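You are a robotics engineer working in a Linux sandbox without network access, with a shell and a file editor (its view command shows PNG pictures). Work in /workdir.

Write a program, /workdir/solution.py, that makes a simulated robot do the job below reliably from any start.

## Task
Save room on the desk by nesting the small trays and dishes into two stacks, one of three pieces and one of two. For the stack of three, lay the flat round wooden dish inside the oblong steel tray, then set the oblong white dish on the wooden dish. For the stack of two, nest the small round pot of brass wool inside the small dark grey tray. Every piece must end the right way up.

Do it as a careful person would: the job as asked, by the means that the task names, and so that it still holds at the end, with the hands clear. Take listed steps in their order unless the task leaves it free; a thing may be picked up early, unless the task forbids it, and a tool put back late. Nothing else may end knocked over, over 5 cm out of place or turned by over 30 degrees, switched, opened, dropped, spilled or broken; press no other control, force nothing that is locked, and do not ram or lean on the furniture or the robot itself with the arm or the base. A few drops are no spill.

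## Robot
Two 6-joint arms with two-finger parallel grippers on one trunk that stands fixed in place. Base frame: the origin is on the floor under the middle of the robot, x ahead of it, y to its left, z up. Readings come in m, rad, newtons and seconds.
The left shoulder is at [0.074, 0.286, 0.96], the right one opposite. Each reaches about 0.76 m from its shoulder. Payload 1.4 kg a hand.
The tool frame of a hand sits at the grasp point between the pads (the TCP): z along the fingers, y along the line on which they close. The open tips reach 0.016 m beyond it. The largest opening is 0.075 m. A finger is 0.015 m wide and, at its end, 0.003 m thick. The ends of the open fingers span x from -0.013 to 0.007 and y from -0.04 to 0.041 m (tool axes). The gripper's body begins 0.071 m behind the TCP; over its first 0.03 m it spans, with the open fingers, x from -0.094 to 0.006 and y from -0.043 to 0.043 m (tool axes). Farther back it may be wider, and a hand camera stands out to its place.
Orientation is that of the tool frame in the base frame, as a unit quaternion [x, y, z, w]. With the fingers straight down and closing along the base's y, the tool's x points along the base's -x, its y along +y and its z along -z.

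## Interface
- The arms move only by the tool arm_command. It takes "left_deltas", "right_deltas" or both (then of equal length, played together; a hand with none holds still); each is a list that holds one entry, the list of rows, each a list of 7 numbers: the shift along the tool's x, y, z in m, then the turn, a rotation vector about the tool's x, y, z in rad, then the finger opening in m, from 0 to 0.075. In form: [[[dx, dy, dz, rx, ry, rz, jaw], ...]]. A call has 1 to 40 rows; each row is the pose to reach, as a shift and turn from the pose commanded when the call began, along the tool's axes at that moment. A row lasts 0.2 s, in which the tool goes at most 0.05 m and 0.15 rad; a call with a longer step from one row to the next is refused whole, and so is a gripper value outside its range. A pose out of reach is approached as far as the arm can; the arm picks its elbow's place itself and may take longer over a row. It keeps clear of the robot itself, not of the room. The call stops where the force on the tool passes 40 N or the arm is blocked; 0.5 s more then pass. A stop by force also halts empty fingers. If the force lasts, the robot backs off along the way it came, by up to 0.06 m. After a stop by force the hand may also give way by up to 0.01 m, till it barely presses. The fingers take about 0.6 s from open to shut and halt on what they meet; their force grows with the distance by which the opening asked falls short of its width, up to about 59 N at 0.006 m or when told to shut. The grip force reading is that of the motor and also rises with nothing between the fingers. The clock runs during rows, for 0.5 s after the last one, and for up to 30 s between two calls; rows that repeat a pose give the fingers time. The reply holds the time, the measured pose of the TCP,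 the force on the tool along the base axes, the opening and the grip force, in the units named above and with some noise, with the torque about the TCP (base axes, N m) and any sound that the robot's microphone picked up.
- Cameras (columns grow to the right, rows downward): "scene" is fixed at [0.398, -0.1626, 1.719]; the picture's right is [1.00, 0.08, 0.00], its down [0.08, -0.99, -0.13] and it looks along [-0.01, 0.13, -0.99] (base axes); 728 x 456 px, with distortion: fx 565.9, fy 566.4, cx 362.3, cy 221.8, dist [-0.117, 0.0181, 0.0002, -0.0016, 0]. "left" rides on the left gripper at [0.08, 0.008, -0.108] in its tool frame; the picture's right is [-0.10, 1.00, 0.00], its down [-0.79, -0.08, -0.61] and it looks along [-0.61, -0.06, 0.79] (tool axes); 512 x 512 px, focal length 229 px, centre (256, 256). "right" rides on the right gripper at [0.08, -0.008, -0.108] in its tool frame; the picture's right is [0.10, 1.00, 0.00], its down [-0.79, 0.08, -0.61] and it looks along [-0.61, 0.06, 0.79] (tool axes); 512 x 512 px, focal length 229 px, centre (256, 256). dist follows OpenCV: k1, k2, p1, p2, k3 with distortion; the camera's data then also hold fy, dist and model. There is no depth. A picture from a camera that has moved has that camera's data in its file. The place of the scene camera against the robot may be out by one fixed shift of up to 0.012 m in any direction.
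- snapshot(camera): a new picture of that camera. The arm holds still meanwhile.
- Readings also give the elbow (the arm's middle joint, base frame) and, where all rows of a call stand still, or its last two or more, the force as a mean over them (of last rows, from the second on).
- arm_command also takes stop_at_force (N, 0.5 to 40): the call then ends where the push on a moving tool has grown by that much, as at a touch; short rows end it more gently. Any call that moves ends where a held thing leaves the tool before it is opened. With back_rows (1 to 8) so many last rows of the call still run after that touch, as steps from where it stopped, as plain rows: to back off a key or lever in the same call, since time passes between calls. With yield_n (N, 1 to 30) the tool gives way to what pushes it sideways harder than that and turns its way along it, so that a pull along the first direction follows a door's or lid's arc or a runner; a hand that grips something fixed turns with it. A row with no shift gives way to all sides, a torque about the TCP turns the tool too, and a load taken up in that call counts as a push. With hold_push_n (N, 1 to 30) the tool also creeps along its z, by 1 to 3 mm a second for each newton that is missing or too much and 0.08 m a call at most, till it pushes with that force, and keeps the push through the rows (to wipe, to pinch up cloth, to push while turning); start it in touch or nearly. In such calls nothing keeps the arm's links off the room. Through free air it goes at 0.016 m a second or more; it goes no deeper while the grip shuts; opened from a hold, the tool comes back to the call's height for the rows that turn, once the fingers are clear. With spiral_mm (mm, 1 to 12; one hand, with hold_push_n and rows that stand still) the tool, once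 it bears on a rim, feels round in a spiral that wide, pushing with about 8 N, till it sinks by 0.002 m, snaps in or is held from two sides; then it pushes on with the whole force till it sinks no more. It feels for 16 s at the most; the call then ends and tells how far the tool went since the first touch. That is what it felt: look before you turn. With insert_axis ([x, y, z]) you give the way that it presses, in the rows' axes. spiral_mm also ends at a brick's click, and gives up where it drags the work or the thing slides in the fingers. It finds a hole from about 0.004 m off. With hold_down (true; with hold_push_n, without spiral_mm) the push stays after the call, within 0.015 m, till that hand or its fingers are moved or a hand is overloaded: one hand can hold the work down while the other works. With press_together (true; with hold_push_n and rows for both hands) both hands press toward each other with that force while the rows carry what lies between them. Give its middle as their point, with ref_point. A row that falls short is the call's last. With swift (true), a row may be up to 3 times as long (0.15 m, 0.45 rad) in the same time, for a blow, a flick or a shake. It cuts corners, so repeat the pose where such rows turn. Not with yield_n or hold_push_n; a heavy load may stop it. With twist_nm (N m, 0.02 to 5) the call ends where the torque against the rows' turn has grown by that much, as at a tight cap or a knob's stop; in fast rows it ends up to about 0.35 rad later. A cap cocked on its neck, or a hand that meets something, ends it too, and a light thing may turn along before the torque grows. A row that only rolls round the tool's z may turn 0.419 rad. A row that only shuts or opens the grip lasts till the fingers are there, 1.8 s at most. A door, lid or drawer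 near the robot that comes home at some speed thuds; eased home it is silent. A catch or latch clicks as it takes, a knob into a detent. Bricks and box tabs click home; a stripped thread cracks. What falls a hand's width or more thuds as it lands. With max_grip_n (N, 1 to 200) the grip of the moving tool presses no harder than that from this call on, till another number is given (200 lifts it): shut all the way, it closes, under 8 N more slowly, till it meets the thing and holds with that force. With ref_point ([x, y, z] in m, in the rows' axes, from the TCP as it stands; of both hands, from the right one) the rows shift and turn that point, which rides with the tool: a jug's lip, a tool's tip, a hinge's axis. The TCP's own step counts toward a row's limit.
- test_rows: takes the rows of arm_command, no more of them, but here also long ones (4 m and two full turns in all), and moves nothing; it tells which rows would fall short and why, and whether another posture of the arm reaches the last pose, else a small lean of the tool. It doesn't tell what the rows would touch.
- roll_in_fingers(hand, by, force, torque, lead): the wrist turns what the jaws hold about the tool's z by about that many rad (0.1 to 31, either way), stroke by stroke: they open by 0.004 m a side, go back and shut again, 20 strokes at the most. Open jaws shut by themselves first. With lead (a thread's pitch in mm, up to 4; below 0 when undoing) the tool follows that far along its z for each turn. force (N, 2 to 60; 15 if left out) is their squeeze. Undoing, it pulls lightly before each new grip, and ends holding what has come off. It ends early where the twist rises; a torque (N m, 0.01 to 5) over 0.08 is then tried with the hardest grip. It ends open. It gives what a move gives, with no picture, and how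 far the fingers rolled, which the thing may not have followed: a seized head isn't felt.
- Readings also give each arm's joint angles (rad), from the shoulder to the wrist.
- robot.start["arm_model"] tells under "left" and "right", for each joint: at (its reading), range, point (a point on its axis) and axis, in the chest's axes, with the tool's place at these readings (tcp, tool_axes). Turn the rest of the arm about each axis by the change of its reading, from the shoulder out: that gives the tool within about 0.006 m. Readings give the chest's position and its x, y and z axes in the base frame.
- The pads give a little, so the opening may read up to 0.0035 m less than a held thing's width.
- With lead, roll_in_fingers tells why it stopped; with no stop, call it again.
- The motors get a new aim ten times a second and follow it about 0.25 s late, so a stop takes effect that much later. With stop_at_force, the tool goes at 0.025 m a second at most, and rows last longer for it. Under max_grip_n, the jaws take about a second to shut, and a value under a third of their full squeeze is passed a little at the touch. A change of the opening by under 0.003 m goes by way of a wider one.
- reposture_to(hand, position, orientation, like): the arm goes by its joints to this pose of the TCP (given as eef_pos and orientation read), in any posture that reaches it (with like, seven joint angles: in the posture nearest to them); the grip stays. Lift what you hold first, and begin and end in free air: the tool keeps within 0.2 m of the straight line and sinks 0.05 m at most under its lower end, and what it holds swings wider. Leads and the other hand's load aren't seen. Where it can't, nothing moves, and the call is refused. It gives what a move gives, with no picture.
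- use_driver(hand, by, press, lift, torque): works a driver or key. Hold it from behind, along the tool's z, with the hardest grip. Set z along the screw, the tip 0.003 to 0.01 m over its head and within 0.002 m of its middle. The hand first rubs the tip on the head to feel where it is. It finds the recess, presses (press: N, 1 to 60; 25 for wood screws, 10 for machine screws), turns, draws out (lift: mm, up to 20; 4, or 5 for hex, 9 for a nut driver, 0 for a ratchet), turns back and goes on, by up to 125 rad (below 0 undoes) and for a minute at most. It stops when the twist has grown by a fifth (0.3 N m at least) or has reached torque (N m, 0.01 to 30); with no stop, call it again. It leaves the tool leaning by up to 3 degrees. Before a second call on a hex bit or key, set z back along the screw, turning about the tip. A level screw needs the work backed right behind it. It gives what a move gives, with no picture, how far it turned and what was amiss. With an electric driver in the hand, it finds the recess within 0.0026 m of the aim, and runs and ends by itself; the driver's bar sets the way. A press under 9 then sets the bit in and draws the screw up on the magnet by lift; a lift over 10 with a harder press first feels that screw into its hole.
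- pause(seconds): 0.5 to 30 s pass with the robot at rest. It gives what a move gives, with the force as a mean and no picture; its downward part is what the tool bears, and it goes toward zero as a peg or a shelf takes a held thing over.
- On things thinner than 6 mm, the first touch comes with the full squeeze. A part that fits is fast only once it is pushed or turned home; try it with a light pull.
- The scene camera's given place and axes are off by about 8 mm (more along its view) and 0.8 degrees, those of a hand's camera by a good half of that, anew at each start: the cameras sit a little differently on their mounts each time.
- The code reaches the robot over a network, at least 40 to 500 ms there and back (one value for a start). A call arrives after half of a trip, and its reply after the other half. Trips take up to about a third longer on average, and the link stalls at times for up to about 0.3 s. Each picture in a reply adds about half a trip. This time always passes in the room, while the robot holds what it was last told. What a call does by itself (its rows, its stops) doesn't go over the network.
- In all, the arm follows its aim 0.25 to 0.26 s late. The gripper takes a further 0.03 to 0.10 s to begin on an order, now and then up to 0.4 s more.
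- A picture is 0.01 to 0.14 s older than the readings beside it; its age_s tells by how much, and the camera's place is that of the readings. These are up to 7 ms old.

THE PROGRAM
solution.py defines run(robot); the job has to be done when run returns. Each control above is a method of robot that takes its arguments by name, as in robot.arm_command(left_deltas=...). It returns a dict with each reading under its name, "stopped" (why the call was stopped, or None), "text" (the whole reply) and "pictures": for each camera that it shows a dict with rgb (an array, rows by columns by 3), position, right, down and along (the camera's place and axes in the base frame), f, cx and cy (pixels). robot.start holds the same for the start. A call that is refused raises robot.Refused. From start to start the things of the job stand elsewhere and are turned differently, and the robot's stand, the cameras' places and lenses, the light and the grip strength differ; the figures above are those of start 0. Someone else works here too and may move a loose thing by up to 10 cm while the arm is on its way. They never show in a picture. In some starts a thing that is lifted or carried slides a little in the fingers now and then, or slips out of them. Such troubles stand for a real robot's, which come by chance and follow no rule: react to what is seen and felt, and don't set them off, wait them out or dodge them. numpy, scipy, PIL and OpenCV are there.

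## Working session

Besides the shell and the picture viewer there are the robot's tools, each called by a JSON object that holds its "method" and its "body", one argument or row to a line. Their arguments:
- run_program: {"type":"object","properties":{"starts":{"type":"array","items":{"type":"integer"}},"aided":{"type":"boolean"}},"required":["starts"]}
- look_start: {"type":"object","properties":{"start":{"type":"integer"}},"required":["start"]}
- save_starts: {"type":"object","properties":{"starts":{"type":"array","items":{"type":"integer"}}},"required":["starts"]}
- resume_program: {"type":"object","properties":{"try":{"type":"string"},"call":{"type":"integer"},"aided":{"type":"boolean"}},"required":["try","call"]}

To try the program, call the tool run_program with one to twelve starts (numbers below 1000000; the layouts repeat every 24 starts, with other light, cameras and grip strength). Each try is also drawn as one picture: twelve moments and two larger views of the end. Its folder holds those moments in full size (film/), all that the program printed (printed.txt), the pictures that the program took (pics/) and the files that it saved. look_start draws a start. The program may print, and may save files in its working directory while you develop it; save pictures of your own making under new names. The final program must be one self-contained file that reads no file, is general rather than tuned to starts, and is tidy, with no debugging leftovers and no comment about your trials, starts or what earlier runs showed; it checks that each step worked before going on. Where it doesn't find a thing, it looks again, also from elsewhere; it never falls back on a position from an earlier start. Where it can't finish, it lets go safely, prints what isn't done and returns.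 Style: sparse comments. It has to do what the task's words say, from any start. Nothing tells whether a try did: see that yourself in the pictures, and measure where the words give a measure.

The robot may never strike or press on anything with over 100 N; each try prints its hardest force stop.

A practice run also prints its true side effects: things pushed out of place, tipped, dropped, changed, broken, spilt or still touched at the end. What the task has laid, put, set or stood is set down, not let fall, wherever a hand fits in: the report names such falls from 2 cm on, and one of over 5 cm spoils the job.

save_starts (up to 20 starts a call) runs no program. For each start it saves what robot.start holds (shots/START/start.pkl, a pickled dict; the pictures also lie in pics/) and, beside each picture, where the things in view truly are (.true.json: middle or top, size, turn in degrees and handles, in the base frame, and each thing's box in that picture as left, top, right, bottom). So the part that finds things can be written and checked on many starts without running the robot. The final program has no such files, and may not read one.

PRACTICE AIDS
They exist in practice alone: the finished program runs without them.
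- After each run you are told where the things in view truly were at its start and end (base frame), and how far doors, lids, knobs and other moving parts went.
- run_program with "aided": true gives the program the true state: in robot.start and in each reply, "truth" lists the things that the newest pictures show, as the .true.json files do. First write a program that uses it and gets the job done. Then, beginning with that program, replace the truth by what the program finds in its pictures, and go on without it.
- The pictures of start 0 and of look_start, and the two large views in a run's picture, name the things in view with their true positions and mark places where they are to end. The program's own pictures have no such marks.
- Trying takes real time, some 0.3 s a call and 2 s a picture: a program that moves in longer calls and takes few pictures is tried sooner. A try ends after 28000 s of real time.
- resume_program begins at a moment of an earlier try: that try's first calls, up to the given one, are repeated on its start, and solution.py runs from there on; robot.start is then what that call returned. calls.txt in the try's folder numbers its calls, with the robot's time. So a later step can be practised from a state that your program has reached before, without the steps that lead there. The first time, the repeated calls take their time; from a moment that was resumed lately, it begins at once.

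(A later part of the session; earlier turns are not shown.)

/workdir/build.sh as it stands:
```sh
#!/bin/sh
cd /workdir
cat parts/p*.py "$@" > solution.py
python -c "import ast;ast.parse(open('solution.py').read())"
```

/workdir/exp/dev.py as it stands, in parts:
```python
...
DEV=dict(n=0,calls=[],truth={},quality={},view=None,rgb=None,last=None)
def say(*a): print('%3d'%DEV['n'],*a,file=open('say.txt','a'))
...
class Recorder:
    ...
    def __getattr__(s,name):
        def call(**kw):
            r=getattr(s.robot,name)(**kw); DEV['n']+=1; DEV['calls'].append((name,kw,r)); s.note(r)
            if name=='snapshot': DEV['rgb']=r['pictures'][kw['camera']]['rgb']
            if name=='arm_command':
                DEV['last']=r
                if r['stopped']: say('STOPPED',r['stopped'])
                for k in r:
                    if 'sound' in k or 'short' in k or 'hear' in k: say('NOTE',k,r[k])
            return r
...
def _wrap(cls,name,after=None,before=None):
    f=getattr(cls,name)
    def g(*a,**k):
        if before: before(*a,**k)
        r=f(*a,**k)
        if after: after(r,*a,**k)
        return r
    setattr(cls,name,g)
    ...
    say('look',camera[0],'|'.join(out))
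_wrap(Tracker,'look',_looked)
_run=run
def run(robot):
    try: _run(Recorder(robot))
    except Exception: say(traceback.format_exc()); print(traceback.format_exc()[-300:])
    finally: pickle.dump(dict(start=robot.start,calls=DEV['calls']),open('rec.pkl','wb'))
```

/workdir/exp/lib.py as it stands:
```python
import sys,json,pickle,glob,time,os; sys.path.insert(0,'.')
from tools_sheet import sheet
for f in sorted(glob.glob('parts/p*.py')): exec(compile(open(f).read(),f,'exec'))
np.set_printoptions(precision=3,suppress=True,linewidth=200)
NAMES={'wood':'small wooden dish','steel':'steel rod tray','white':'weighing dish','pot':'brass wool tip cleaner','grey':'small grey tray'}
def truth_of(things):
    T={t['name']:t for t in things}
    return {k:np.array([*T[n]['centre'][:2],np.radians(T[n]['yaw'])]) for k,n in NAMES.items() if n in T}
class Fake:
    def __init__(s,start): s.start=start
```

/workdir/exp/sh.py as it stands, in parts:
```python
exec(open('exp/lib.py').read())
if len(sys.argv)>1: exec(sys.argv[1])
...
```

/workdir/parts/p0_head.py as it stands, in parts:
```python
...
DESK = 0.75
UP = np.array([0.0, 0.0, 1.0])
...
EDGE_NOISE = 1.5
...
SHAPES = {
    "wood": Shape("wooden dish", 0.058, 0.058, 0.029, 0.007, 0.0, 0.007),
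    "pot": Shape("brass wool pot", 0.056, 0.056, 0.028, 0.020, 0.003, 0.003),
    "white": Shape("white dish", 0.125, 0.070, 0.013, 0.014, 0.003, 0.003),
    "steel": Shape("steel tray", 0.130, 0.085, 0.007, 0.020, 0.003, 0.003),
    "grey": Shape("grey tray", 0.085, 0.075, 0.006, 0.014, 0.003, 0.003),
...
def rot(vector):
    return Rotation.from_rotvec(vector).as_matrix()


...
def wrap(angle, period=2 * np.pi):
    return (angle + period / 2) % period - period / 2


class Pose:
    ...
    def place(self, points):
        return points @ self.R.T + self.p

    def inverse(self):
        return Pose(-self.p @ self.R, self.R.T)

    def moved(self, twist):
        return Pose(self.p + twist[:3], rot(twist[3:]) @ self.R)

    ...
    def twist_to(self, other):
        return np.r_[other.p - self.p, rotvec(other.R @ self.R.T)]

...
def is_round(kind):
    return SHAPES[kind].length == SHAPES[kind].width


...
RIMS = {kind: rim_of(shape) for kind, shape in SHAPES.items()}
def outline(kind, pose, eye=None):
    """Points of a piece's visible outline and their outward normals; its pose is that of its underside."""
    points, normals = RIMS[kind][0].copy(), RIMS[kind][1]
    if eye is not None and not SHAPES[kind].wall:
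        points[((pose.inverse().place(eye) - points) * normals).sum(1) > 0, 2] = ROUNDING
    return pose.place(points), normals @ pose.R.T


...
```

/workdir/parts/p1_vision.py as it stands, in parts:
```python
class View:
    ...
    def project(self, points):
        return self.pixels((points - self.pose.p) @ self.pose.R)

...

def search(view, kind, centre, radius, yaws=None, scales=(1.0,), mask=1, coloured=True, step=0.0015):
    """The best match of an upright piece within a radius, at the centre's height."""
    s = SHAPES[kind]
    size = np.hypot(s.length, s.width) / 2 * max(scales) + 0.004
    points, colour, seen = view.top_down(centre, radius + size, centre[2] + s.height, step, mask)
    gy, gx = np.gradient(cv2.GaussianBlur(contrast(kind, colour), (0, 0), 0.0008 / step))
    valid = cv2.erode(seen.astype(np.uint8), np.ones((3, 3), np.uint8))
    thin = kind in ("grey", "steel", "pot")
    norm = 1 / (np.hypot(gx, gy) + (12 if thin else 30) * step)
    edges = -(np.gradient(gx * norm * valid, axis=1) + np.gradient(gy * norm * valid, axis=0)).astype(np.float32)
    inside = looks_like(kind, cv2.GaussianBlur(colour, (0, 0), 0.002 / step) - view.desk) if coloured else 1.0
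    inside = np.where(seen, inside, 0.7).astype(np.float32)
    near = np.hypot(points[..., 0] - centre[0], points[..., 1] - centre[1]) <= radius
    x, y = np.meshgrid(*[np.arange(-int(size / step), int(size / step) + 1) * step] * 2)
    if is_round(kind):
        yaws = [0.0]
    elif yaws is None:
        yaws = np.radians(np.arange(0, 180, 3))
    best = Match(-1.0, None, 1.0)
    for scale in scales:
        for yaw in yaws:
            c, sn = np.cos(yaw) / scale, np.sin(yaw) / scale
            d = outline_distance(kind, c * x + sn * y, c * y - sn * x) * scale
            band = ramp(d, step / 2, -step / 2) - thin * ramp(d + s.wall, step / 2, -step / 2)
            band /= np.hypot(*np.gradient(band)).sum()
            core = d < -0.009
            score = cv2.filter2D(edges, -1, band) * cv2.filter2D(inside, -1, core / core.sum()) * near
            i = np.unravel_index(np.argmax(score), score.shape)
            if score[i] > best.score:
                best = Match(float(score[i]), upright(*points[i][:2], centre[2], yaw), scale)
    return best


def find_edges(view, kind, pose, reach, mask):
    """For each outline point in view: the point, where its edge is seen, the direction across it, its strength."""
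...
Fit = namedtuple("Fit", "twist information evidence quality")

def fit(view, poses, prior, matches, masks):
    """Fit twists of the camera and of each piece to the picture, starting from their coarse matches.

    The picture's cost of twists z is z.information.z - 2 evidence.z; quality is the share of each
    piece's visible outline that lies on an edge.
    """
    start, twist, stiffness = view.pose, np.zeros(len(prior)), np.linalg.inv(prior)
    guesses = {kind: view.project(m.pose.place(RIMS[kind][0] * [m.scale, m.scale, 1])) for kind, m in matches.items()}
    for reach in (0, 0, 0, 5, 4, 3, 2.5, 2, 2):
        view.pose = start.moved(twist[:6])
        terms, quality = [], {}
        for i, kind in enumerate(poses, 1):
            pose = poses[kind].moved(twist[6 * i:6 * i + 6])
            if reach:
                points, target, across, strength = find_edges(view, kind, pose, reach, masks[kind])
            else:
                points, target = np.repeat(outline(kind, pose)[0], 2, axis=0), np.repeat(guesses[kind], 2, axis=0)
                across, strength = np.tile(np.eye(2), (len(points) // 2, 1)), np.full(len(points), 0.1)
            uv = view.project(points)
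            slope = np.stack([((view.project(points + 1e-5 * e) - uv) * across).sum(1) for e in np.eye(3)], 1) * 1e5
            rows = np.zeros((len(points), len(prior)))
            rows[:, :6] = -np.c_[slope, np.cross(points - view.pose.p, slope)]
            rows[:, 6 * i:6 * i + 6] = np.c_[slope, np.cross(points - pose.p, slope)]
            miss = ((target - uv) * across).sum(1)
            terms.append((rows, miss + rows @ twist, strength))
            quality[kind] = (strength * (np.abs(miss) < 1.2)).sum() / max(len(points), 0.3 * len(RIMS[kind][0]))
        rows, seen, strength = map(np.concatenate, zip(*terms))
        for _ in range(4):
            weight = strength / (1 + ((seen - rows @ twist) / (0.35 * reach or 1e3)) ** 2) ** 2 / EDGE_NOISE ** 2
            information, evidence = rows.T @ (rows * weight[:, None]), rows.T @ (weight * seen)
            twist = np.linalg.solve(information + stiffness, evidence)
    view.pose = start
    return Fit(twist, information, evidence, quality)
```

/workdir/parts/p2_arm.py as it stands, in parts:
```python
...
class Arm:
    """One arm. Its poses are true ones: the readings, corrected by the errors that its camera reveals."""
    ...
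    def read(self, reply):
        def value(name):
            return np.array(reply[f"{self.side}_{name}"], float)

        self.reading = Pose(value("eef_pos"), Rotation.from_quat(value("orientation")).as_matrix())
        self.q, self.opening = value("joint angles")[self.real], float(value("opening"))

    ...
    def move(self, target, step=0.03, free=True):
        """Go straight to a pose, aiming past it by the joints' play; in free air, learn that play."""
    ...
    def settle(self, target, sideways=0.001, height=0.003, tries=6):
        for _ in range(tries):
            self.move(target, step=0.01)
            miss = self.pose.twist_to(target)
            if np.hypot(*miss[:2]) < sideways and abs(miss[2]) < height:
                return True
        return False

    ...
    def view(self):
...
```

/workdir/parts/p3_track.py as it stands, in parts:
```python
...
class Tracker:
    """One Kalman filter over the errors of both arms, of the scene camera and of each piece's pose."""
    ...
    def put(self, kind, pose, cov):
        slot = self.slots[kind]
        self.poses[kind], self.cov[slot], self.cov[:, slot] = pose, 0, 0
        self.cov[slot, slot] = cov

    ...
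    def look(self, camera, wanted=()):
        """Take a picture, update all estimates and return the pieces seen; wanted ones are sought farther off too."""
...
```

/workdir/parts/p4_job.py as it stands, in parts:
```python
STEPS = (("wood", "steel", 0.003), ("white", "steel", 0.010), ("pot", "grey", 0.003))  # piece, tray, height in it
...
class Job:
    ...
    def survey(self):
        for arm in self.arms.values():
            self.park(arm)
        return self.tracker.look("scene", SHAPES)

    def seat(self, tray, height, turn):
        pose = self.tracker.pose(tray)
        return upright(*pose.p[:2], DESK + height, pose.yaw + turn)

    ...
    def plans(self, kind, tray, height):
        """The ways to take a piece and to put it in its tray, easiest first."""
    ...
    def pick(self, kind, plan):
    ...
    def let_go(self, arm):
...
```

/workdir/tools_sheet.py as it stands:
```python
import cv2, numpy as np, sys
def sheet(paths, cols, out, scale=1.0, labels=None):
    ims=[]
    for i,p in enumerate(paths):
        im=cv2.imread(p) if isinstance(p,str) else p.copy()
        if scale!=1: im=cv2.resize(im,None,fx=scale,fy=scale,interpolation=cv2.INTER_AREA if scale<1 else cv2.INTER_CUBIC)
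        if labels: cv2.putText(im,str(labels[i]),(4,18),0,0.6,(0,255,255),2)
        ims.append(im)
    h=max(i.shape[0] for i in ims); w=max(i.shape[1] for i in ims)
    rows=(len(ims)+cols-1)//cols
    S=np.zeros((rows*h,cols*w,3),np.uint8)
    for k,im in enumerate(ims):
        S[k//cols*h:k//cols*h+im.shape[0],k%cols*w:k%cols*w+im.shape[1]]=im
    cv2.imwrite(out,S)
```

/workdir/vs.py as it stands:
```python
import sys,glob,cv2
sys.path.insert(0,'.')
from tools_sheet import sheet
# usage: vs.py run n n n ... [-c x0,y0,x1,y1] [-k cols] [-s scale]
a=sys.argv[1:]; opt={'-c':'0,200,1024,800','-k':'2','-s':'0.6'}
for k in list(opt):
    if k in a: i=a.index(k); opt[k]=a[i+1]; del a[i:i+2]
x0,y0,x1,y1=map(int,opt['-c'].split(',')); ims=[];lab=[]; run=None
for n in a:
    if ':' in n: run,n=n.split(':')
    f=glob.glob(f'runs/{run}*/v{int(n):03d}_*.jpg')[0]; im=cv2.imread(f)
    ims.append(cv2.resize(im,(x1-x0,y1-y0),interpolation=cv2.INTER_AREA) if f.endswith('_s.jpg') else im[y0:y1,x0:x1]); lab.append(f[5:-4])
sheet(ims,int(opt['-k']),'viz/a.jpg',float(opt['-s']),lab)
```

View /workdir/viz/a.jpg

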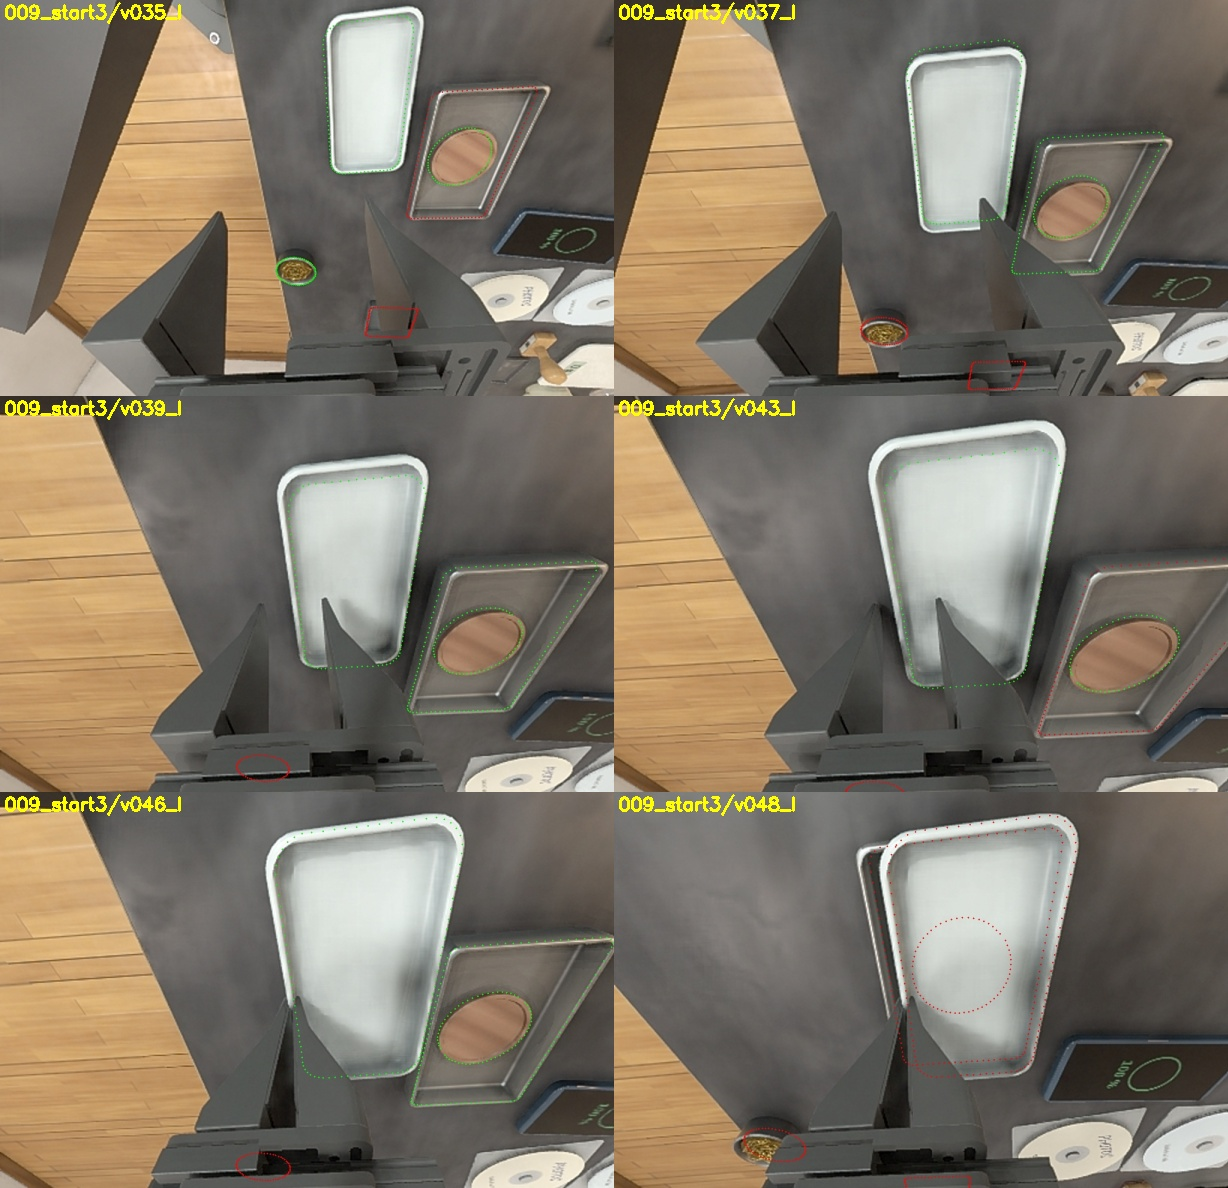

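```bash
cd /workdir; python - <<'EOF'
s=open('exp/dev.py').read()
s=s.replace("_wrap(Tracker,'look',_looked)","""def _pre(tr,camera,wanted=(),*a,**kw):
    P=lambda p: None if p is None else (p.p.copy(),p.R.copy())
    DEV.setdefault('looks',[]).append(dict(n=DEV['n']+1,camera=camera,wanted=list(wanted),cov=tr.cov.copy(),scene=tr.scene_error.copy(),poses={k:P(p) for k,p in tr.poses.items()},
        arms={s:dict(q=x.q,opening=x.opening,held=x.held,error=x.error.copy(),reading=P(x.reading),grip=P(x.grip),mount=P(x.mount)) for s,x in tr.arms.items()}))
_wrap(Tracker,'look',_looked,_pre)""").replace("calls=DEV['calls'])","calls=DEV['calls'],looks=DEV.get('looks'))")
open('exp/dev.py','w').write(s)
s=open('parts/p1_vision.py').read()
s=s.replace("""            core = d < -0.009
            score = cv2.filter2D(edges, -1, band) * cv2.filter2D(inside, -1, core / core.sum()) * near
""","""            core, ring = d < -0.009, (d > 0.002) & (d < 0.005)
            colouring = core / core.sum() - 0.5 * ring / ring.sum() * (not thin)
            score = np.maximum(cv2.filter2D(edges, -1, band), 0) * cv2.filter2D(inside, -1, colouring) * near
""").replace("max(scales) + 0.004","max(scales) + 0.005")
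s=s.replace("mask=1, coloured=True, step","mask=1, step").replace(" - view.desk) if coloured else 1.0"," - view.desk)")
old=s[s.index("def fit("):]
new='''def fit(view, poses, prior, matches, masks):
    """Fit twists of the camera and of each piece to the picture, starting about their coarse matches.

    The picture's cost of twists z is z.information.z - 2 evidence.z; quality is the share of each
    piece's visible outline that lies on an edge.
    """
    start, stiffness = view.pose, np.linalg.inv(prior)
    guesses = {kind: view.project(m.pose.place(RIMS[kind][0] * [m.scale, m.scale, 1])) for kind, m in matches.items()}

    def refine(twist, reach):
        view.pose = start.moved(twist[:6])
        terms, quality = [], {}
        for i, kind in enumerate(poses, 1):
            pose = poses[kind].moved(twist[6 * i:6 * i + 6])
            if reach:
                points, target, across, strength = find_edges(view, kind, pose, reach, masks[kind])
            else:
                points, target = np.repeat(outline(kind, pose)[0], 2, axis=0), np.repeat(guesses[kind], 2, axis=0)
                across, strength = np.tile(np.eye(2), (len(points) // 2, 1)), np.full(len(points), 0.6 / len(points))
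            uv = view.project(points)
            slope = np.stack([((view.project(points + 1e-5 * e) - uv) * across).sum(1) for e in np.eye(3)], 1) * 1e5
            rows = np.zeros((len(points), len(prior)))
            rows[:, :6] = -np.c_[slope, np.cross(points - view.pose.p, slope)]
            rows[:, 6 * i:6 * i + 6] = np.c_[slope, np.cross(points - pose.p, slope)]
            miss = ((target - uv) * across).sum(1)
            terms.append((rows, miss + rows @ twist, strength))
            quality[kind] = (strength * (np.abs(miss) < 1.2)).sum() / max(len(points), 0.25 * len(RIMS[kind][0]))
        view.pose = start
        rows, seen, strength = map(np.concatenate, zip(*terms))
        for _ in range(4):
            weight = strength / (1 + ((seen - rows @ twist) / (0.35 * reach or 1e3)) ** 2) ** 2 / EDGE_NOISE ** 2
            information, evidence = rows.T @ (rows * weight[:, None]), rows.T @ (weight * seen)
            twist = np.linalg.solve(information + stiffness, evidence)
        return Fit(twist, information, evidence, quality)

    def converge(twist, reaches):
        for reach in reaches:
            result = refine(twist, reach)
            twist = result.twist
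        return result

    coarse = converge(np.zeros(len(prior)), (0, 0, 0))
    scatter = np.linalg.cholesky(np.linalg.inv(coarse.information + stiffness))
    draws = np.random.default_rng(0).normal(size=(8, len(prior)))
    results = [converge(twist, (5, 4, 3, 2.5, 2, 2)) for twist in (coarse.twist, 0 * coarse.twist)]
    for draw in draws:
        if max(min(result.quality.values()) for result in results) < 0.75:
            results.append(converge(coarse.twist + scatter @ draw, (8, 6, 4, 3, 2.5, 2, 2)))
    return max(results, key=lambda result: sum(result.quality.values()))
'''
s=s.replace(old,new)
open('parts/p1_vision.py','w').write(s)
EOF
cat > exp/rp.py <<'EOF'
# replay looks from the recorded calls (no look records needed): rp.py run
exec(open('exp/lib.py').read())
Q={}
_abs=Tracker.absorb
def absorb(s,c,v,r): Q.update(r.quality); _abs(s,c,v,r)
Tracker.absorb=absorb
D=pickle.load(open(glob.glob('runs/'+sys.argv[1]+'*/rec.pkl')[0],'rb')); rb=Fake(D['start'])
arms={s:Arm(rb,s) for s in('left','right')}; tr=Tracker(rb,arms); order=['wood','white','pot']
for n,(name,kw,r) in enumerate(D['calls'],1):
    if name=='arm_command':
        side='left' if 'left_deltas' in kw else 'right'; a=arms[side]; jaw=kw[side+'_deltas'][0][-1][6]
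        if jaw>0 and a.held: tr.put(a.held,tr.pose(a.held),Tracker.LOOSE/2); a.held=None
        a.read(r)
        if jaw==0 and not a.held: k=order.pop(0); a.grip=a.pose.inverse()@tr.pose(k); a.held=k
    elif name=='snapshot':
        rb.snapshot=lambda camera: r; Q.clear(); c=kw['camera']; T=truth_of(r['truth']); t=time.time()
        seen=tr.look(c,list(SHAPES) if c=='scene' else [])
        print(n,c[0],'%.1fs'%(time.time()-t),' '.join('%s %.2f(%.1f,%.1f,%.1f%s)'%(k[:2],Q[k],*((tr.pose(k).p-[*T[k][:2],DESK])*1e3),'' if is_round(k) else ',%.1f'%np.degrees(wrap(tr.pose(k).yaw-T[k][2],np.pi))) for k in seen if k in T))
EOF
python exp/rp.py 009
```

```text
3 s 11.2s wo 0.72(6.1,4.5,-0.0) po 0.90(4.5,7.3,0.0) wh 1.00(2.8,6.6,0.0,0.3) st 0.87(3.6,7.7,-0.0,0.3) gr 0.99(5.2,8.2,0.0,0.2)
5 r 1.6s wo 0.75(4.4,5.7,0.0) gr 0.94(3.4,6.5,-0.0,0.3)
7 r 0.9s wo 0.80(4.5,6.4,0.0) gr 0.93(4.1,6.4,-0.0,0.3)
9 r 1.0s wo 0.80(4.0,6.7,0.1) gr 0.92(3.9,6.7,-0.1,0.2)
15 r 0.8s wo 0.75(4.0,6.5,0.1)
18 r 0.1s wo 0.79(4.9,6.8,31.8) gr 0.91(4.1,6.7,-0.1,0.2)
20 r 0.4s wo 0.74(1.8,6.3,31.6) st 0.79(-0.2,5.1,0.1,0.3)
24 r 0.4s wo 0.71(1.7,7.7,24.2) st 0.79(-0.4,4.6,0.2,0.2)
27 r 0.4s wo 0.68(2.6,6.6,5.2) st 0.82(-0.0,4.6,0.2,0.2)
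31 r 0.1s wo 0.78(2.3,6.1,3.9) st 0.84(-0.0,4.6,0.2,0.2)
33 s 1.0s wo 0.70(0.8,4.7,5.1) po 0.83(0.3,4.6,0.0) wh 1.00(-1.1,4.1,0.0,0.2) st 0.88(-0.6,4.5,0.2,0.2) gr 0.94(1.1,5.0,-0.2,0.5)
35 l 2.1s wo 0.82(1.7,4.3,5.0) po 0.88(1.2,4.5,-0.0) wh 0.92(0.2,3.9,0.0,0.1) st 0.94(0.5,4.1,0.2,0.2)
37 l 1.2s wo 0.92(1.8,4.0,5.1) wh 0.90(0.4,4.0,0.0,0.0) st 0.97(0.6,3.9,0.2,0.1)
39 l 0.2s wo 0.82(1.9,4.0,5.1) wh 0.91(0.4,4.0,0.0,0.1) st 0.89(0.6,3.9,0.2,0.1)
43 l 0.4s wo 0.74(2.5,4.0,5.0) wh 0.90(0.8,4.3,0.1,-0.0)
46 l 0.4s wo 0.72(2.7,4.0,4.9) wh 0.90(0.1,4.2,27.4,-0.1) st 0.93(1.4,3.9,0.2,-0.1)
48 l 0.3s wh 0.93(0.4,0.4,30.1,-0.4)
```

```bash
cd /workdir; cat > exp/x1.py <<'EOF'


def run(robot):
    job = Job(robot)
    for kind, tray, height in STEPS:
        job.survey()
        plan = job.plans(kind, tray, height)[0][1]
        job.pick(kind, plan)
        if kind != "white":
            job.place(kind, tray, height, plan); continue
        arm = plan.arm; tr = job.tracker
        near = np.sign(arm.grip.inverse().R[0, 0] * -1) * -1 if False else np.sign(arm.grip.inverse().place(np.array([0.08, 0, -0.108]))[0])
        wall = np.sign(arm.grip.inverse().p[1])
        def tool(x, y, z, dip=0.0):
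            end = Pose([near * 0.0625, 0, 0], np.eye(3))
            return job.seat(tray, 0, plan.turn) @ end @ Pose([near * x, wall * y, z], rot([0, near * dip, 0])) @ end.inverse() @ arm.grip.inverse()
        arm.move(tool(0, 0.075, 0.034)); tr.look(arm.side, [kind, tray])
        arm.move(tool(-0.025, 0.02, 0.034)); tr.look(arm.side, [kind])
        arm.settle(tool(-0.006, -0.002, 0.025, 0.11), sideways=0.001); tr.look(arm.side, [kind])
        arm.move(tool(-0.006, -0.002, 0.012, 0.11), step=0.005); tr.look(arm.side, [kind])
        arm.move(tool(0.002, -0.002, 0.012, 0.11), step=0.003); tr.look(arm.side, [kind]); say(DEV['truth'])
        arm.move(tool(0.003, -0.002, 0.011, 0.055), step=0.003, free=False)
        arm.move(tool(0.004, -0.002, 0.009, 0.0), step=0.003, free=False); tr.look(arm.side, [kind]); say(DEV['truth'])
        job.let_go(arm); tr.look(arm.side); say(DEV['truth'])
    job.survey(); say(DEV['truth'])
EOF
./build.sh exp/x1.py exp/dev.py
```

```text
(no output)
```

{"method": "run_program", "body": {
  "starts": [3],
  "aided": true
}}

```text
start 3: the program ran to its end; ended at 149 s after 104 calls; force stops 0; side effects: none; picture: runs/010_start3/film.png
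truly, at the start (base frame, m): small wooden dish middle [0.527, -0.228, 0.753], turned -22.0 degrees; steel rod tray middle [0.417, 0.092, 0.76], turned -45.0 degrees; weighing dish middle [0.312, 0.063, 0.757], turned 137.0 degrees; brass wool tip cleaner middle [0.4, -0.144, 0.76], turned -75.0 degrees; small grey tray middle [0.595, -0.132, 0.757], turned -47.0 degrees; small copper square middle [0.414, 0.315, 0.764], turned -37.0 degrees; heatproof tile middle [0.414, 0.315, 0.756], turned -45.0 degrees; solder wire reel middle [0.279, 0.357, 0.764], turned -45.0 degrees; mobile phone middle [0.598, 0.124, 0.754], turned -52.0 degrees; rechargeable battery middle [0.141, 0.353, 0.757], turned -45.0 degrees; photos disc middle [0.668, 0.018, 0.756], turned -25.0 degrees; photos disc holder middle [0.668, 0.018, 0.754], turned -38.0 degrees
truly, at the end (base frame, m): small wooden dish middle [0.415, 0.091, 0.757], turned 17.0 degrees; steel rod tray middle [0.416, 0.093, 0.76], turned -45.0 degrees; weighing dish middle [0.42, 0.096, 0.777], turned 135.0 degrees; brass wool tip cleaner middle [0.596, -0.132, 0.764], turned -83.0 degrees; small grey tray middle [0.596, -0.131, 0.757], turned -47.0 degrees; solder wire reel middle [0.279, 0.357, 0.764], turned -45.0 degrees; soldering iron lead middle [0.258, 0.478, 0.757]; soldering iron middle [0.433, 0.522, 0.788], turned -45.0 degrees; soldering iron rest middle [0.414, 0.506, 0.772], turned -45.0 degrees; small copper square middle [0.414, 0.315, 0.764], turned -37.0 degrees; rechargeable battery middle [0.141, 0.353, 0.757], turned -45.0 degrees; heatproof tile middle [0.414, 0.315, 0.756], turned -45.0 degrees; battery charger middle [0.576, 0.463, 0.763], turned -45.0 degrees; battery charger cord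 middle [0.618, 0.558, 0.768]
truly, parts that move: soldering station switch turns from -11 (shut) to 11 (open) degrees: -11 at the start, -11 to -11 on the way, -11 at the end; soldering heat dial turns from 0 (shut) to 240 (open) degrees: 0 at the start, 0 to 0 on the way, 0 at the end
```

```bash
cd /workdir; cat > tl.sh <<'EOF'
#!/bin/sh
# tl.sh run from to
awk -v a=${2:-0} -v b=${3:-9999} '($1+0>=a && $1+0<=b) || $1 !~ /^[0-9]+$/' $(ls -d runs/$1* | tail -1)/say.txt | sed "s/'name': '[a-z ]*', //g; s/'size': \[[^]]*\], //g; s/, 'box': \[[^]]*\]//g; s/'//g; s/foot_top_z/z/g; s/centre: //g" | cut -c1-${W:-210}
EOF
chmod +x tl.sh; W=330 ./tl.sh 010 36
```

```text
 36 look s wood q0.83 z5.5 l1.8 e(2.5,5.3,2.0) T0|pot q0.90 z0.0 l0.0 e(2.7,5.5,0.0) T0|white q1.00 z0.0 l0.0 e(1.0,4.9,0.0)0.3 T0|steel q0.86 z0.2 l0.1 e(1.2,5.5,0.2)0.3 T0|grey q0.95 z-0.2 l0.0 e(3.2,6.3,-0.2)0.5 T0
 37   move l to (290.2,43.3,172.0) err (-0.9,-2.5,-1.4) (-0.5,0.2,0.5) F [-3.6, 3.3, -1.4] open 75.1 
 38 look l wood q0.83 z5.2 l1.6 e(3.3,4.9,1.7) T0|pot|white q0.97 z0.0 l0.0 e(2.2,4.6,0.0)0.2 T0|steel
 39   move l to (291.4,43.0,102.0) err (0.4,-1.4,3.9) (-0.3,-0.0,-0.2) F [-0.4, 0.6, 1.6] open 75.1 
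 40 look l wood q0.90 z5.2 l1.7 e(4.0,4.5,1.7) T0|white q0.97 z0.0 l0.0 e(2.9,4.4,0.0)0.1 T0|steel
 41   move l to (292.1,42.9,57.0) err (-1.2,0.3,-1.3) (0.0,0.0,-0.1) F [-0.6, 0.2, 0.4] open 30.0 
 42 look l wood q0.78 z5.1 l1.8 e(4.1,4.4,1.6) T0|white q0.90 z0.0 l0.0 e(3.0,4.4,0.0)0.1 T0|steel
 43   move l to (292.2,42.9,42.0) err (0.1,0.4,-0.7) (0.0,0.2,0.0) F [-3.0, 1.7, 1.5] open 30.0 
 44   move l to (292.2,42.9,22.0) err (0.9,-1.4,0.2) (-0.0,0.1,-0.1) F [-0.4, -0.4, 1.2] open 30.0 
 45 look l wood q0.63 z5.2 l2.0 e(4.2,4.4,1.7) T0|white q0.92 z0.0 l0.0 e(3.0,4.4,0.0)0.1 T0
 46   jaw l 0.0 -> 1.9 59.0 F [0.0, -0.6, 2.2] z 21.7
 47   move l to (293.5,41.5,55.7) err (-0.3,0.7,-6.1) (0.5,0.4,-0.2) F [-0.9, -0.5, -2.2] open 1.9 
 48 look l wood q0.70 z5.2 l1.9 e(4.2,4.4,1.7) T0|white q0.95 z27.8 l0.2 e(2.1,4.9,0.8)-0.1 T1 grip(2.4,33.6,22.0)|steel
 49   move l to (345.0,18.1,56.1) err (0.5,3.2,-0.9) (0.2,0.1,0.1) F [-4.1, 3.5, 1.2] open 1.9 
 50 look l wood q0.82 z5.1 l2.0 e(5.6,4.2,1.6) T0|white q0.94 z33.4 l0.3 e(4.2,4.6,0.4)-0.1 T1 grip(2.4,33.7,22.2)|steel q0.97 z0.2 l0.1 e(4.4,4.5,0.2)-0.2 T0
 51   move l to (402.6,39.3,56.3) err (3.9,0.4,-1.1) (-0.3,-0.2,0.3) F [-7.5, 5.4, 1.2] open 1.9 
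 52 look l white q0.94 z33.2 l0.4 e(2.7,1.9,0.2)-0.0 T0 grip(2.4,33.4,22.2)
 53   move l to (403.1,70.7,54.4) err (-0.2,0.5,-5.9) (0.3,0.3,-0.0) F [6.8, -5.7, -2.7] open 1.9 
 54   move l to (403.1,70.7,54.4) err (-0.3,-0.2,-0.9) (0.2,0.1,-0.0) F [3.4, -3.0, -0.8] open 1.9 
 55 look l white q0.96 z31.6 l6.1 e(2.5,1.8,-1.4)-0.2 T6 grip(2.4,33.4,22.2)
 56   move l to (403.0,70.7,41.3) err (1.9,-1.1,5.0) (-0.1,-0.4,0.2) F [0.5, -0.8, 2.0] open 1.9 
 57 look l white q0.95 z24.5 l6.7 e(2.8,2.4,-2.6)-0.2 T7 grip(2.4,33.4,21.7)
 58   move l to (397.4,76.3,40.9) err (3.9,-0.8,4.2) (-0.2,-0.4,-0.2) F [3.4, -2.1, 1.0] open 1.9 
 59 look l white q0.97 z23.9 l6.9 e(2.4,2.9,-2.1)-0.5 T7 grip(2.4,33.4,20.9)
 59 {wood: {[0.414, 0.09, 0.757], yaw: 17.0, tilt: 0, z: [0.754, 0.761]}, steel: {[0.417, 0.092, 0.76], yaw: -45.0, tilt: 0, z: [0.75, 0.77]}, white: {[0.422, 0.096, 0.783], yaw: 135.0, tilt: 7, z: [0.768, 0.798]}, pot: {[0.4, -0.144, 0.76], yaw: -75.0, tilt: 0, z: [0.75, 0.77]}, grey: {[0.595, -0.132, 0.757], yaw: -47.0, tilt: 
 60   move l to (397.9,75.9,35.8) err (2.9,-1.0,6.4) (-0.1,-0.7,-0.2) F [-2.9, 2.0, 3.2] open 1.9 contact
 61   move l to (398.1,75.7,30.3) err (3.5,-0.9,10.0) (-0.3,-1.2,-0.4) F [-3.4, 3.1, 5.0] open 1.9 contact
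 62 look l white q0.94 z19.3 l1.2 e(2.5,2.4,-0.7)-0.6 T2 grip(2.5,33.4,21.3)
 62 {wood: {[0.413, 0.091, 0.757], yaw: 17.0, tilt: 0, z: [0.754, 0.761]}, steel: {[0.416, 0.093, 0.76], yaw: -45.0, tilt: 0, z: [0.75, 0.77]}, white: {[0.421, 0.097, 0.777], yaw: 135.0, tilt: 2, z: [0.768, 0.786]}, pot: {[0.4, -0.144, 0.76], yaw: -75.0, tilt: 0, z: [0.75, 0.77]}, grey: {[0.595, -0.132, 0.757], yaw: -47.0, tilt:
 63   jaw l 9.9 -> 9.6 0.0 F [-3.7, 3.0, 2.0] z 33.4
 64   move l to (399.1,76.7,68.4) err (-1.6,1.3,-1.3) (0.2,0.2,0.0) F [1.6, -1.4, -1.4] open 9.6 
 65   move l to (397.6,77.8,117.1) err (-1.7,0.7,-2.3) (0.2,0.5,-0.1) F [2.2, -1.7, -0.8] open 74.7 
 66 look l white q0.80 z19.0 l3.7 e(2.2,2.6,-1.0)-0.4 T14
 66 {wood: {[0.415, 0.091, 0.757], yaw: 17.0, tilt: 0, z: [0.754, 0.761]}, steel: {[0.416, 0.093, 0.76], yaw: -45.0, tilt: 0, z: [0.75, 0.77]}, white: {[0.42, 0.096, 0.777], yaw: 135.0, tilt: 14, z: [0.755, 0.799]}, pot: {[0.4, -0.144, 0.76], yaw: -75.0, tilt: 0, z: [0.75, 0.77]}, grey: {[0.595, -0.132, 0.757], yaw: -47.0, tilt:
 67   move l to (300.0,420.0,250.0) err (-7.7,-2.0,1.8) (-0.4,0.2,0.6) F [-1.7, -1.0, -2.2] open 74.7 
 68 look s wood MISSING|pot q0.92 z0.0 l0.0 e(4.4,4.1,0.0) T0|white q0.85 z19.3 l5.5 e(3.6,3.1,-0.7)-0.3 T14|steel q0.58 z-0.0 l0.0 e(-24.8,238.3,-0.0)89.8 T0|grey q0.98 z-0.2 l0.0 e(4.8,3.5,-0.2)-0.0 T0
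 69   move r to (374.9,-153.6,169.6) err (-2.2,1.3,-1.5) (0.4,0.6,-0.2) F [-4.2, -2.4, -0.7] open 75.0 
 70 look r pot q0.88 z0.0 l0.0 e(4.0,3.8,0.0) T0|white q0.91 z19.3 l12.6 e(3.7,3.1,-0.8)-0.7 T14|grey
 71   move r to (386.3,-148.4,102.2) err (2.3,1.0,-1.4) (-0.2,-0.2,-0.1) F [0.7, -0.3, 2.4] open 75.0 
 72 look r pot q0.93 z0.0 l0.0 e(3.9,3.8,0.0) T0|white q0.93 z19.2 l13.2 e(3.9,3.2,-1.0)-0.7 T14
 73   move r to (393.9,-144.8,58.8) err (-1.9,-1.6,-1.5) (-0.3,-0.0,0.1) F [-0.5, 0.6, 2.1] open 75.0 
 74 look r pot q0.96 z0.0 l0.0 e(3.9,3.8,0.0) T0
 75   move r to (396.4,-143.7,44.4) err (-1.7,-1.2,-1.3) (-0.1,0.3,0.1) F [-1.9, -0.7, 0.7] open 75.0 
 76   move r to (396.4,-143.7,44.4) err (-1.7,-0.3,-0.9) (-0.2,0.2,-0.1) F [-0.8, -0.1, -0.8] open 75.0 
 77   move r to (396.4,-143.7,44.4) err (-1.6,-0.4,-0.9) (-0.1,0.3,-0.1) F [-1.1, -0.5, -1.1] open 75.0 
 78   move r to (396.4,-143.7,44.4) err (1.9,0.5,1.2) (-0.0,-0.3,0.2) F [0.6, 0.7, 0.1] open 75.0 
 79   move r to (396.4,-143.7,44.4) err (1.5,0.8,1.0) (0.1,-0.3,-0.1) F [3.5, 1.9, 0.4] open 75.0 
 80   move r to (396.4,-143.7,44.4) err (0.5,0.3,0.3) (-0.0,-0.1,0.0) F [1.5, 0.5, 0.8] open 75.0 
 81   move r to (399.8,-142.1,25.1) err (-1.6,-0.6,-0.3) (-0.1,0.3,0.0) F [0.5, 0.0, 0.7] open 75.0 
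 82 look r pot q0.72 z0.0 l0.0 e(3.9,3.8,0.0) T0
 83   jaw r 0.0 -> 54.0 58.9 F [-0.6, 0.1, 2.5] z 24.8
 84   move r to (399.2,-142.2,58.8) err (-4.9,-2.0,-5.7) (-0.3,0.7,-0.0) F [-0.5, 0.0, -2.7] open 54.0 
 85 look r pot q0.80 z28.7 l0.9 e(4.3,4.1,0.7) T1 grip(4.8,0.8,24.3)
 86   move r to (595.1,-130.4,58.4) err (-1.1,-2.1,-0.6) (-0.0,0.1,0.1) F [-13.3, -5.0, -0.9] open 54.0 
 87 look r pot q0.82 z33.3 l0.6 e(3.0,3.1,0.3) T1 grip(4.9,0.8,24.4)|grey q0.85 z-0.2 l0.0 e(4.1,3.1,-0.2)-0.2 T0
 88   move r to (594.9,-130.8,44.5) err (-2.3,-0.0,-5.0) (-0.1,0.3,-0.0) F [6.9, 2.6, -0.7] open 54.0 
 89   move r to (594.9,-130.8,44.5) err (0.6,-0.7,0.1) (-0.0,0.2,-0.1) F [-12.8, -3.6, -0.2] open 54.0 
 90 look r pot q0.86 z19.8 l0.4 e(3.1,3.0,-0.2) T1 grip(4.9,0.3,24.5)|grey q0.80 z-0.3 l0.0 e(4.1,3.1,-0.3)-0.2 T0
 91   move r to (594.7,-130.5,41.6) err (2.0,0.6,4.2) (-0.1,-0.2,-0.0) F [4.3, 1.0, -0.1] open 54.0 
 92   move r to (594.7,-130.5,41.6) err (0.9,0.3,1.5) (-0.1,-0.1,0.1) F [5.3, 1.8, 0.0] open 54.0 
 93   move r to (594.7,-130.5,41.6) err (0.8,0.3,1.4) (-0.1,-0.1,0.1) F [2.7, 1.7, -1.3] open 54.0 
 94   move r to (594.7,-130.5,41.6) err (-1.1,-0.1,-2.0) (-0.2,0.1,-0.1) F [5.1, 0.9, -1.6] open 54.0 
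 95   move r to (594.7,-130.5,41.6) err (-1.5,-0.1,-2.3) (0.1,0.3,0.1) F [12.3, 4.8, -1.7] open 54.0 
 96   move r to (594.7,-130.5,41.6) err (-2.6,-0.6,-3.5) (-0.1,0.6,0.1) F [-0.9, -1.0, -2.5] open 54.0 
 97   move r to (594.7,-130.5,26.6) err (-0.9,1.5,2.3) (0.2,-0.3,-0.1) F [5.0, 1.2, 2.4] open 54.0 contact
 98 look r pot q0.90 z4.4 l0.5 e(2.6,3.7,0.4) T0 grip(5.0,0.1,24.1)|grey
 99   jaw r 62.0 -> 61.9 0.0 F [0.4, 1.2, -0.3] z 29.5
100   move r to (594.3,-129.2,64.5) err (2.9,1.1,5.9) (0.1,-0.6,-0.0) F [9.5, 3.5, -1.3] open 61.9 
101   move r to (587.8,-131.0,118.4) err (-0.1,0.3,-0.0) (0.0,-0.1,0.0) F [0.0, -0.4, -1.4] open 74.6 
102 look r pot q0.93 z5.2 l0.2 e(2.9,3.5,1.2) T0|grey
103   move r to (300.0,-450.0,230.0) err (-2.9,0.6,0.2) (0.2,0.2,-0.2) F [0.1, 0.2, -1.4] open 74.6 
104 look s wood MISSING|pot q0.95 z5.0 l0.3 e(3.2,3.4,1.0) T0|white q0.98 z19.2 l13.2 e(3.8,3.4,-1.0)-0.6 T14|steel q0.58 z-0.0 l0.0 e(-25.7,237.0,-0.0)89.9 T0|grey q0.94 z-0.3 l0.0 e(3.1,2.4,-0.3)-0.2 T0
104 {wood: {[0.415, 0.091, 0.757], yaw: 17.0, tilt: 0, z: [0.754, 0.761]}, steel: {[0.416, 0.093, 0.76], yaw: -45.0, tilt: 0, z: [0.75, 0.77]}, white: {[0.42, 0.096, 0.777], yaw: 135.0, tilt: 14, z: [0.755, 0.799]}, pot: {[0.596, -0.132, 0.764], yaw: -83.0, tilt: 0, z: [0.754, 0.774]}, grey: {[0.596, -0.131, 0.757], yaw: -47.0, 
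```

```bash
cd /workdir; python vs.py 010:50 52 57 62 66 70 -c 200,100,1024,700 -k 3 -s 0.55; python - <<'EOF'
import pickle
D=pickle.load(open('runs/010_start3/rec.pkl','rb'))
for t in D['calls'][-1][2]['truth'][:4]: print(t)
EOF
```

```text
{'name': 'small wooden dish', 'centre': [0.415, 0.091, 0.757], 'size': [0.058, 0.058, 0.007], 'yaw': 17.0, 'tilt': 0, 'foot_top_z': [0.754, 0.761]}
{'name': 'steel rod tray', 'centre': [0.416, 0.093, 0.76], 'size': [0.13, 0.085, 0.02], 'yaw': -45.0, 'tilt': 0, 'foot_top_z': [0.75, 0.77]}
{'name': 'weighing dish', 'centre': [0.42, 0.096, 0.777], 'size': [0.125, 0.07, 0.014], 'yaw': 135.0, 'tilt': 14, 'foot_top_z': [0.755, 0.799]}
{'name': 'brass wool tip cleaner', 'centre': [0.596, -0.132, 0.764], 'size': [0.056, 0.055, 0.02], 'yaw': -83.0, 'tilt': 0, 'foot_top_z': [0.754, 0.774]}
```

View /workdir/viz/a.jpg

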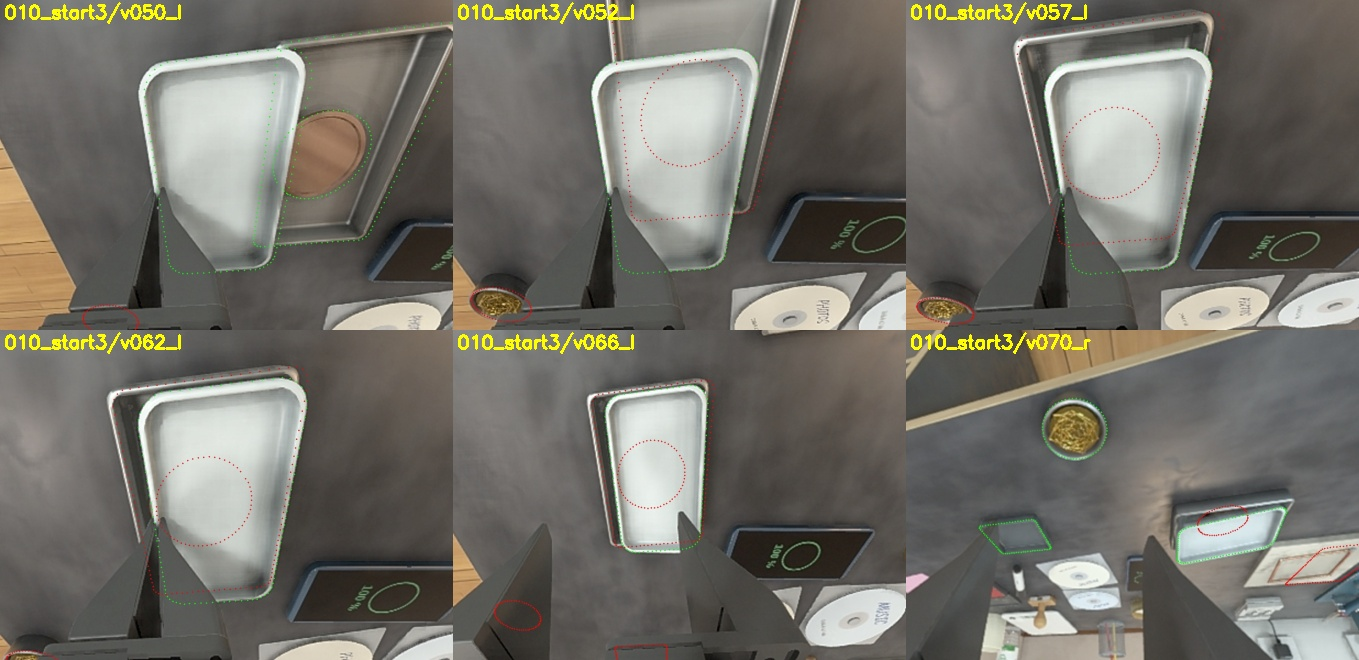

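```bash
cd /workdir; cat > exp/rp.py <<'EOF'
# replay looks: rp.py run first last [code]
exec(open('exp/lib.py').read())
Q={}; TW=[]
_abs=Tracker.absorb
def absorb(s,c,v,r): Q.update(r.quality); TW.append(r.twist[:6]); _abs(s,c,v,r)
Tracker.absorb=absorb
D=pickle.load(open(glob.glob('runs/'+sys.argv[1]+'*/rec.pkl')[0],'rb')); rb=Fake(D['start']); first,last=int(sys.argv[2]),int(sys.argv[3]); EXTRA=[]
if len(sys.argv)>4: exec(sys.argv[4])
arms={s:Arm(rb,s) for s in('left','right')}; tr=Tracker(rb,arms); started=False; ims=[]
for L in D['looks']:
    if not first<=L['n']<=last: continue
    if not started:
        tr.cov=L['cov'].copy(); tr.scene_error=L['scene'].copy(); tr.poses={k:Pose(*p) for k,p in L['poses'].items()}
    for s,a in arms.items():
        x=L['arms'][s]
        if not started: a.error=x['error'].copy(); a.finger_edges=[0]*9
        a.q,a.opening,a.reading,a.mount=x['q'],x['opening'],Pose(*x['reading']),Pose(*x['mount'])
        if a.held and not x['held']: k=a.held; a.held=None; tr.put(k,Pose(*L['poses'][k]),Tracker.LOOSE/2)
        if x['held'] and not a.held: a.held,a.grip=x['held'],Pose(*x['grip'])
    started=True; r=D['calls'][L['n']-1][2]; rb.snapshot=lambda camera: r; Q.clear(); TW.clear(); c=L['camera']; T={k:t for t in r.get('truth',[]) for k,n in NAMES.items() if t['name']==n}; t=time.time()
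    before=arms[c].pose if c in arms else None
    seen=tr.look(c,L['wanted']+[k for k in EXTRA if k in tr.poses])
    def err(k): return '' if k not in T else '(%.1f,%.1f,%.1f%s)'%(*((tr.pose(k).place(UP*SHAPES[k].height/2)-T[k]['centre'])*1e3),'' if is_round(k) else ',%.1f'%np.degrees(wrap(tr.pose(k).yaw-np.radians(T[k]['yaw']),np.pi)))
    d=before.twist_to(arms[c].pose) if before else np.zeros(6)
    print(L['n'],c[0],'%.1fs'%(time.time()-t),(d[:3]*1e3).round(1),np.degrees(d[3:]).round(1),' '.join('%s %.2f%s'%(k[:2],Q[k],err(k)) for k in seen),'MISS' if set(L['wanted'])-set(seen) else '')
for s,a in arms.items(): print(s,np.degrees(a.error[:6]).round(1),(a.error[6:9]*1e3).round(1),np.degrees(a.error[9:12]).round(1),(a.error[12:]*1e3).round(1))
EOF
python exp/rp.py 010 38 66 "EXTRA=['steel']"
```

```text
38 l 1.3s [  3.3 -13.    3.5] [-6.2 -1.4 -0.2] wo 0.80(2.6,5.2,1.6) wh 0.98(1.5,4.7,0.0,0.2) st 0.97(1.4,5.3,0.2,0.3) 
40 l 0.2s [ 0.4  0.1 -0.7] [-0.3  0.  -0.1] wo 0.75(18.0,4.6,1.7) wh 0.79(13.8,4.2,0.0,0.0) st 0.80(6.5,-4.0,0.2,0.6) 
42 l 0.3s [ 0.4 -0.2 -1.3] [-0.3  0.1 -0.1] wo 0.78(17.8,3.7,1.4) wh 0.83(14.5,3.7,0.1,-0.1) st 0.95(15.4,4.2,0.3,0.3) 
45 l 0.3s [ 0.  -0.8 -0.3] [0.2 0.1 0.1] wo 0.77(17.8,3.1,1.1) wh 0.92(14.8,3.2,0.2,0.1) st 0.92(14.9,4.0,0.2,0.2) 
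48 l 0.4s [-0.1 -0.5  0.3] [-0.   0.1 -0.1] wo 0.78(17.8,3.1,1.1) wh 0.95(13.9,3.8,2.0,-0.1) st 0.94(15.1,3.8,0.2,0.1) 
50 l 0.5s [-0.3 -1.2 -0. ] [ 0.2 -0.1 -0. ] wo 0.87(16.3,3.5,1.2) wh 0.94(13.7,3.9,1.3,0.1) st 0.94(14.0,4.0,0.4,-0.0) 
52 l 0.4s [ 0.4 -0.3  0.4] [ 0.  -0.3 -0.1] wh 0.96(13.1,3.9,1.2,0.1) st 0.90(14.7,3.7,0.4,-0.1) 
55 l 0.4s [ 0.9 -1.6  0.5] [-0.  -0.2  0.1] wh 0.96(15.4,2.1,0.5,0.1) st 0.76(14.8,3.0,0.4,0.1) 
57 l 0.5s [-0.6 -0.1  0.2] [-0.   0.  -0.1] wh 0.97(15.1,2.5,-0.7,0.1) st 0.76(14.9,2.9,0.4,-0.0) 
59 l 0.4s [-0.6 -0.1 -0. ] [-0.  -0.1 -0.1] wh 0.98(14.4,3.3,-0.3,-0.4) st 0.80(14.8,3.1,0.4,-0.1) 
62 l 0.4s [-0.3 -0.6  0.2] [ 0.1 -0.1  0.1] wh 0.92(14.8,2.8,0.3,-0.2) st 0.84(15.7,1.9,0.4,-0.0) 
66 l 1.3s [-3.5 -0.2 -0. ] [-0.  -0.1  0. ] wh 0.75(9.9,3.4,0.4,-0.1) 
left [-0.9  1.1 -2.1 -3.2 -3.1 -0.4] [ 3.2 -1.4 -1.5] [ 0.6 -1.1  0.6] [-5.1  4.   0.2]
right [ 0.7  1.  -1.1  0.3  0.7 -0.7] [ 1.4 -1.1 -1.7] [-0.2 -1.  -0.6] [2.1 1.6 2. ]
```

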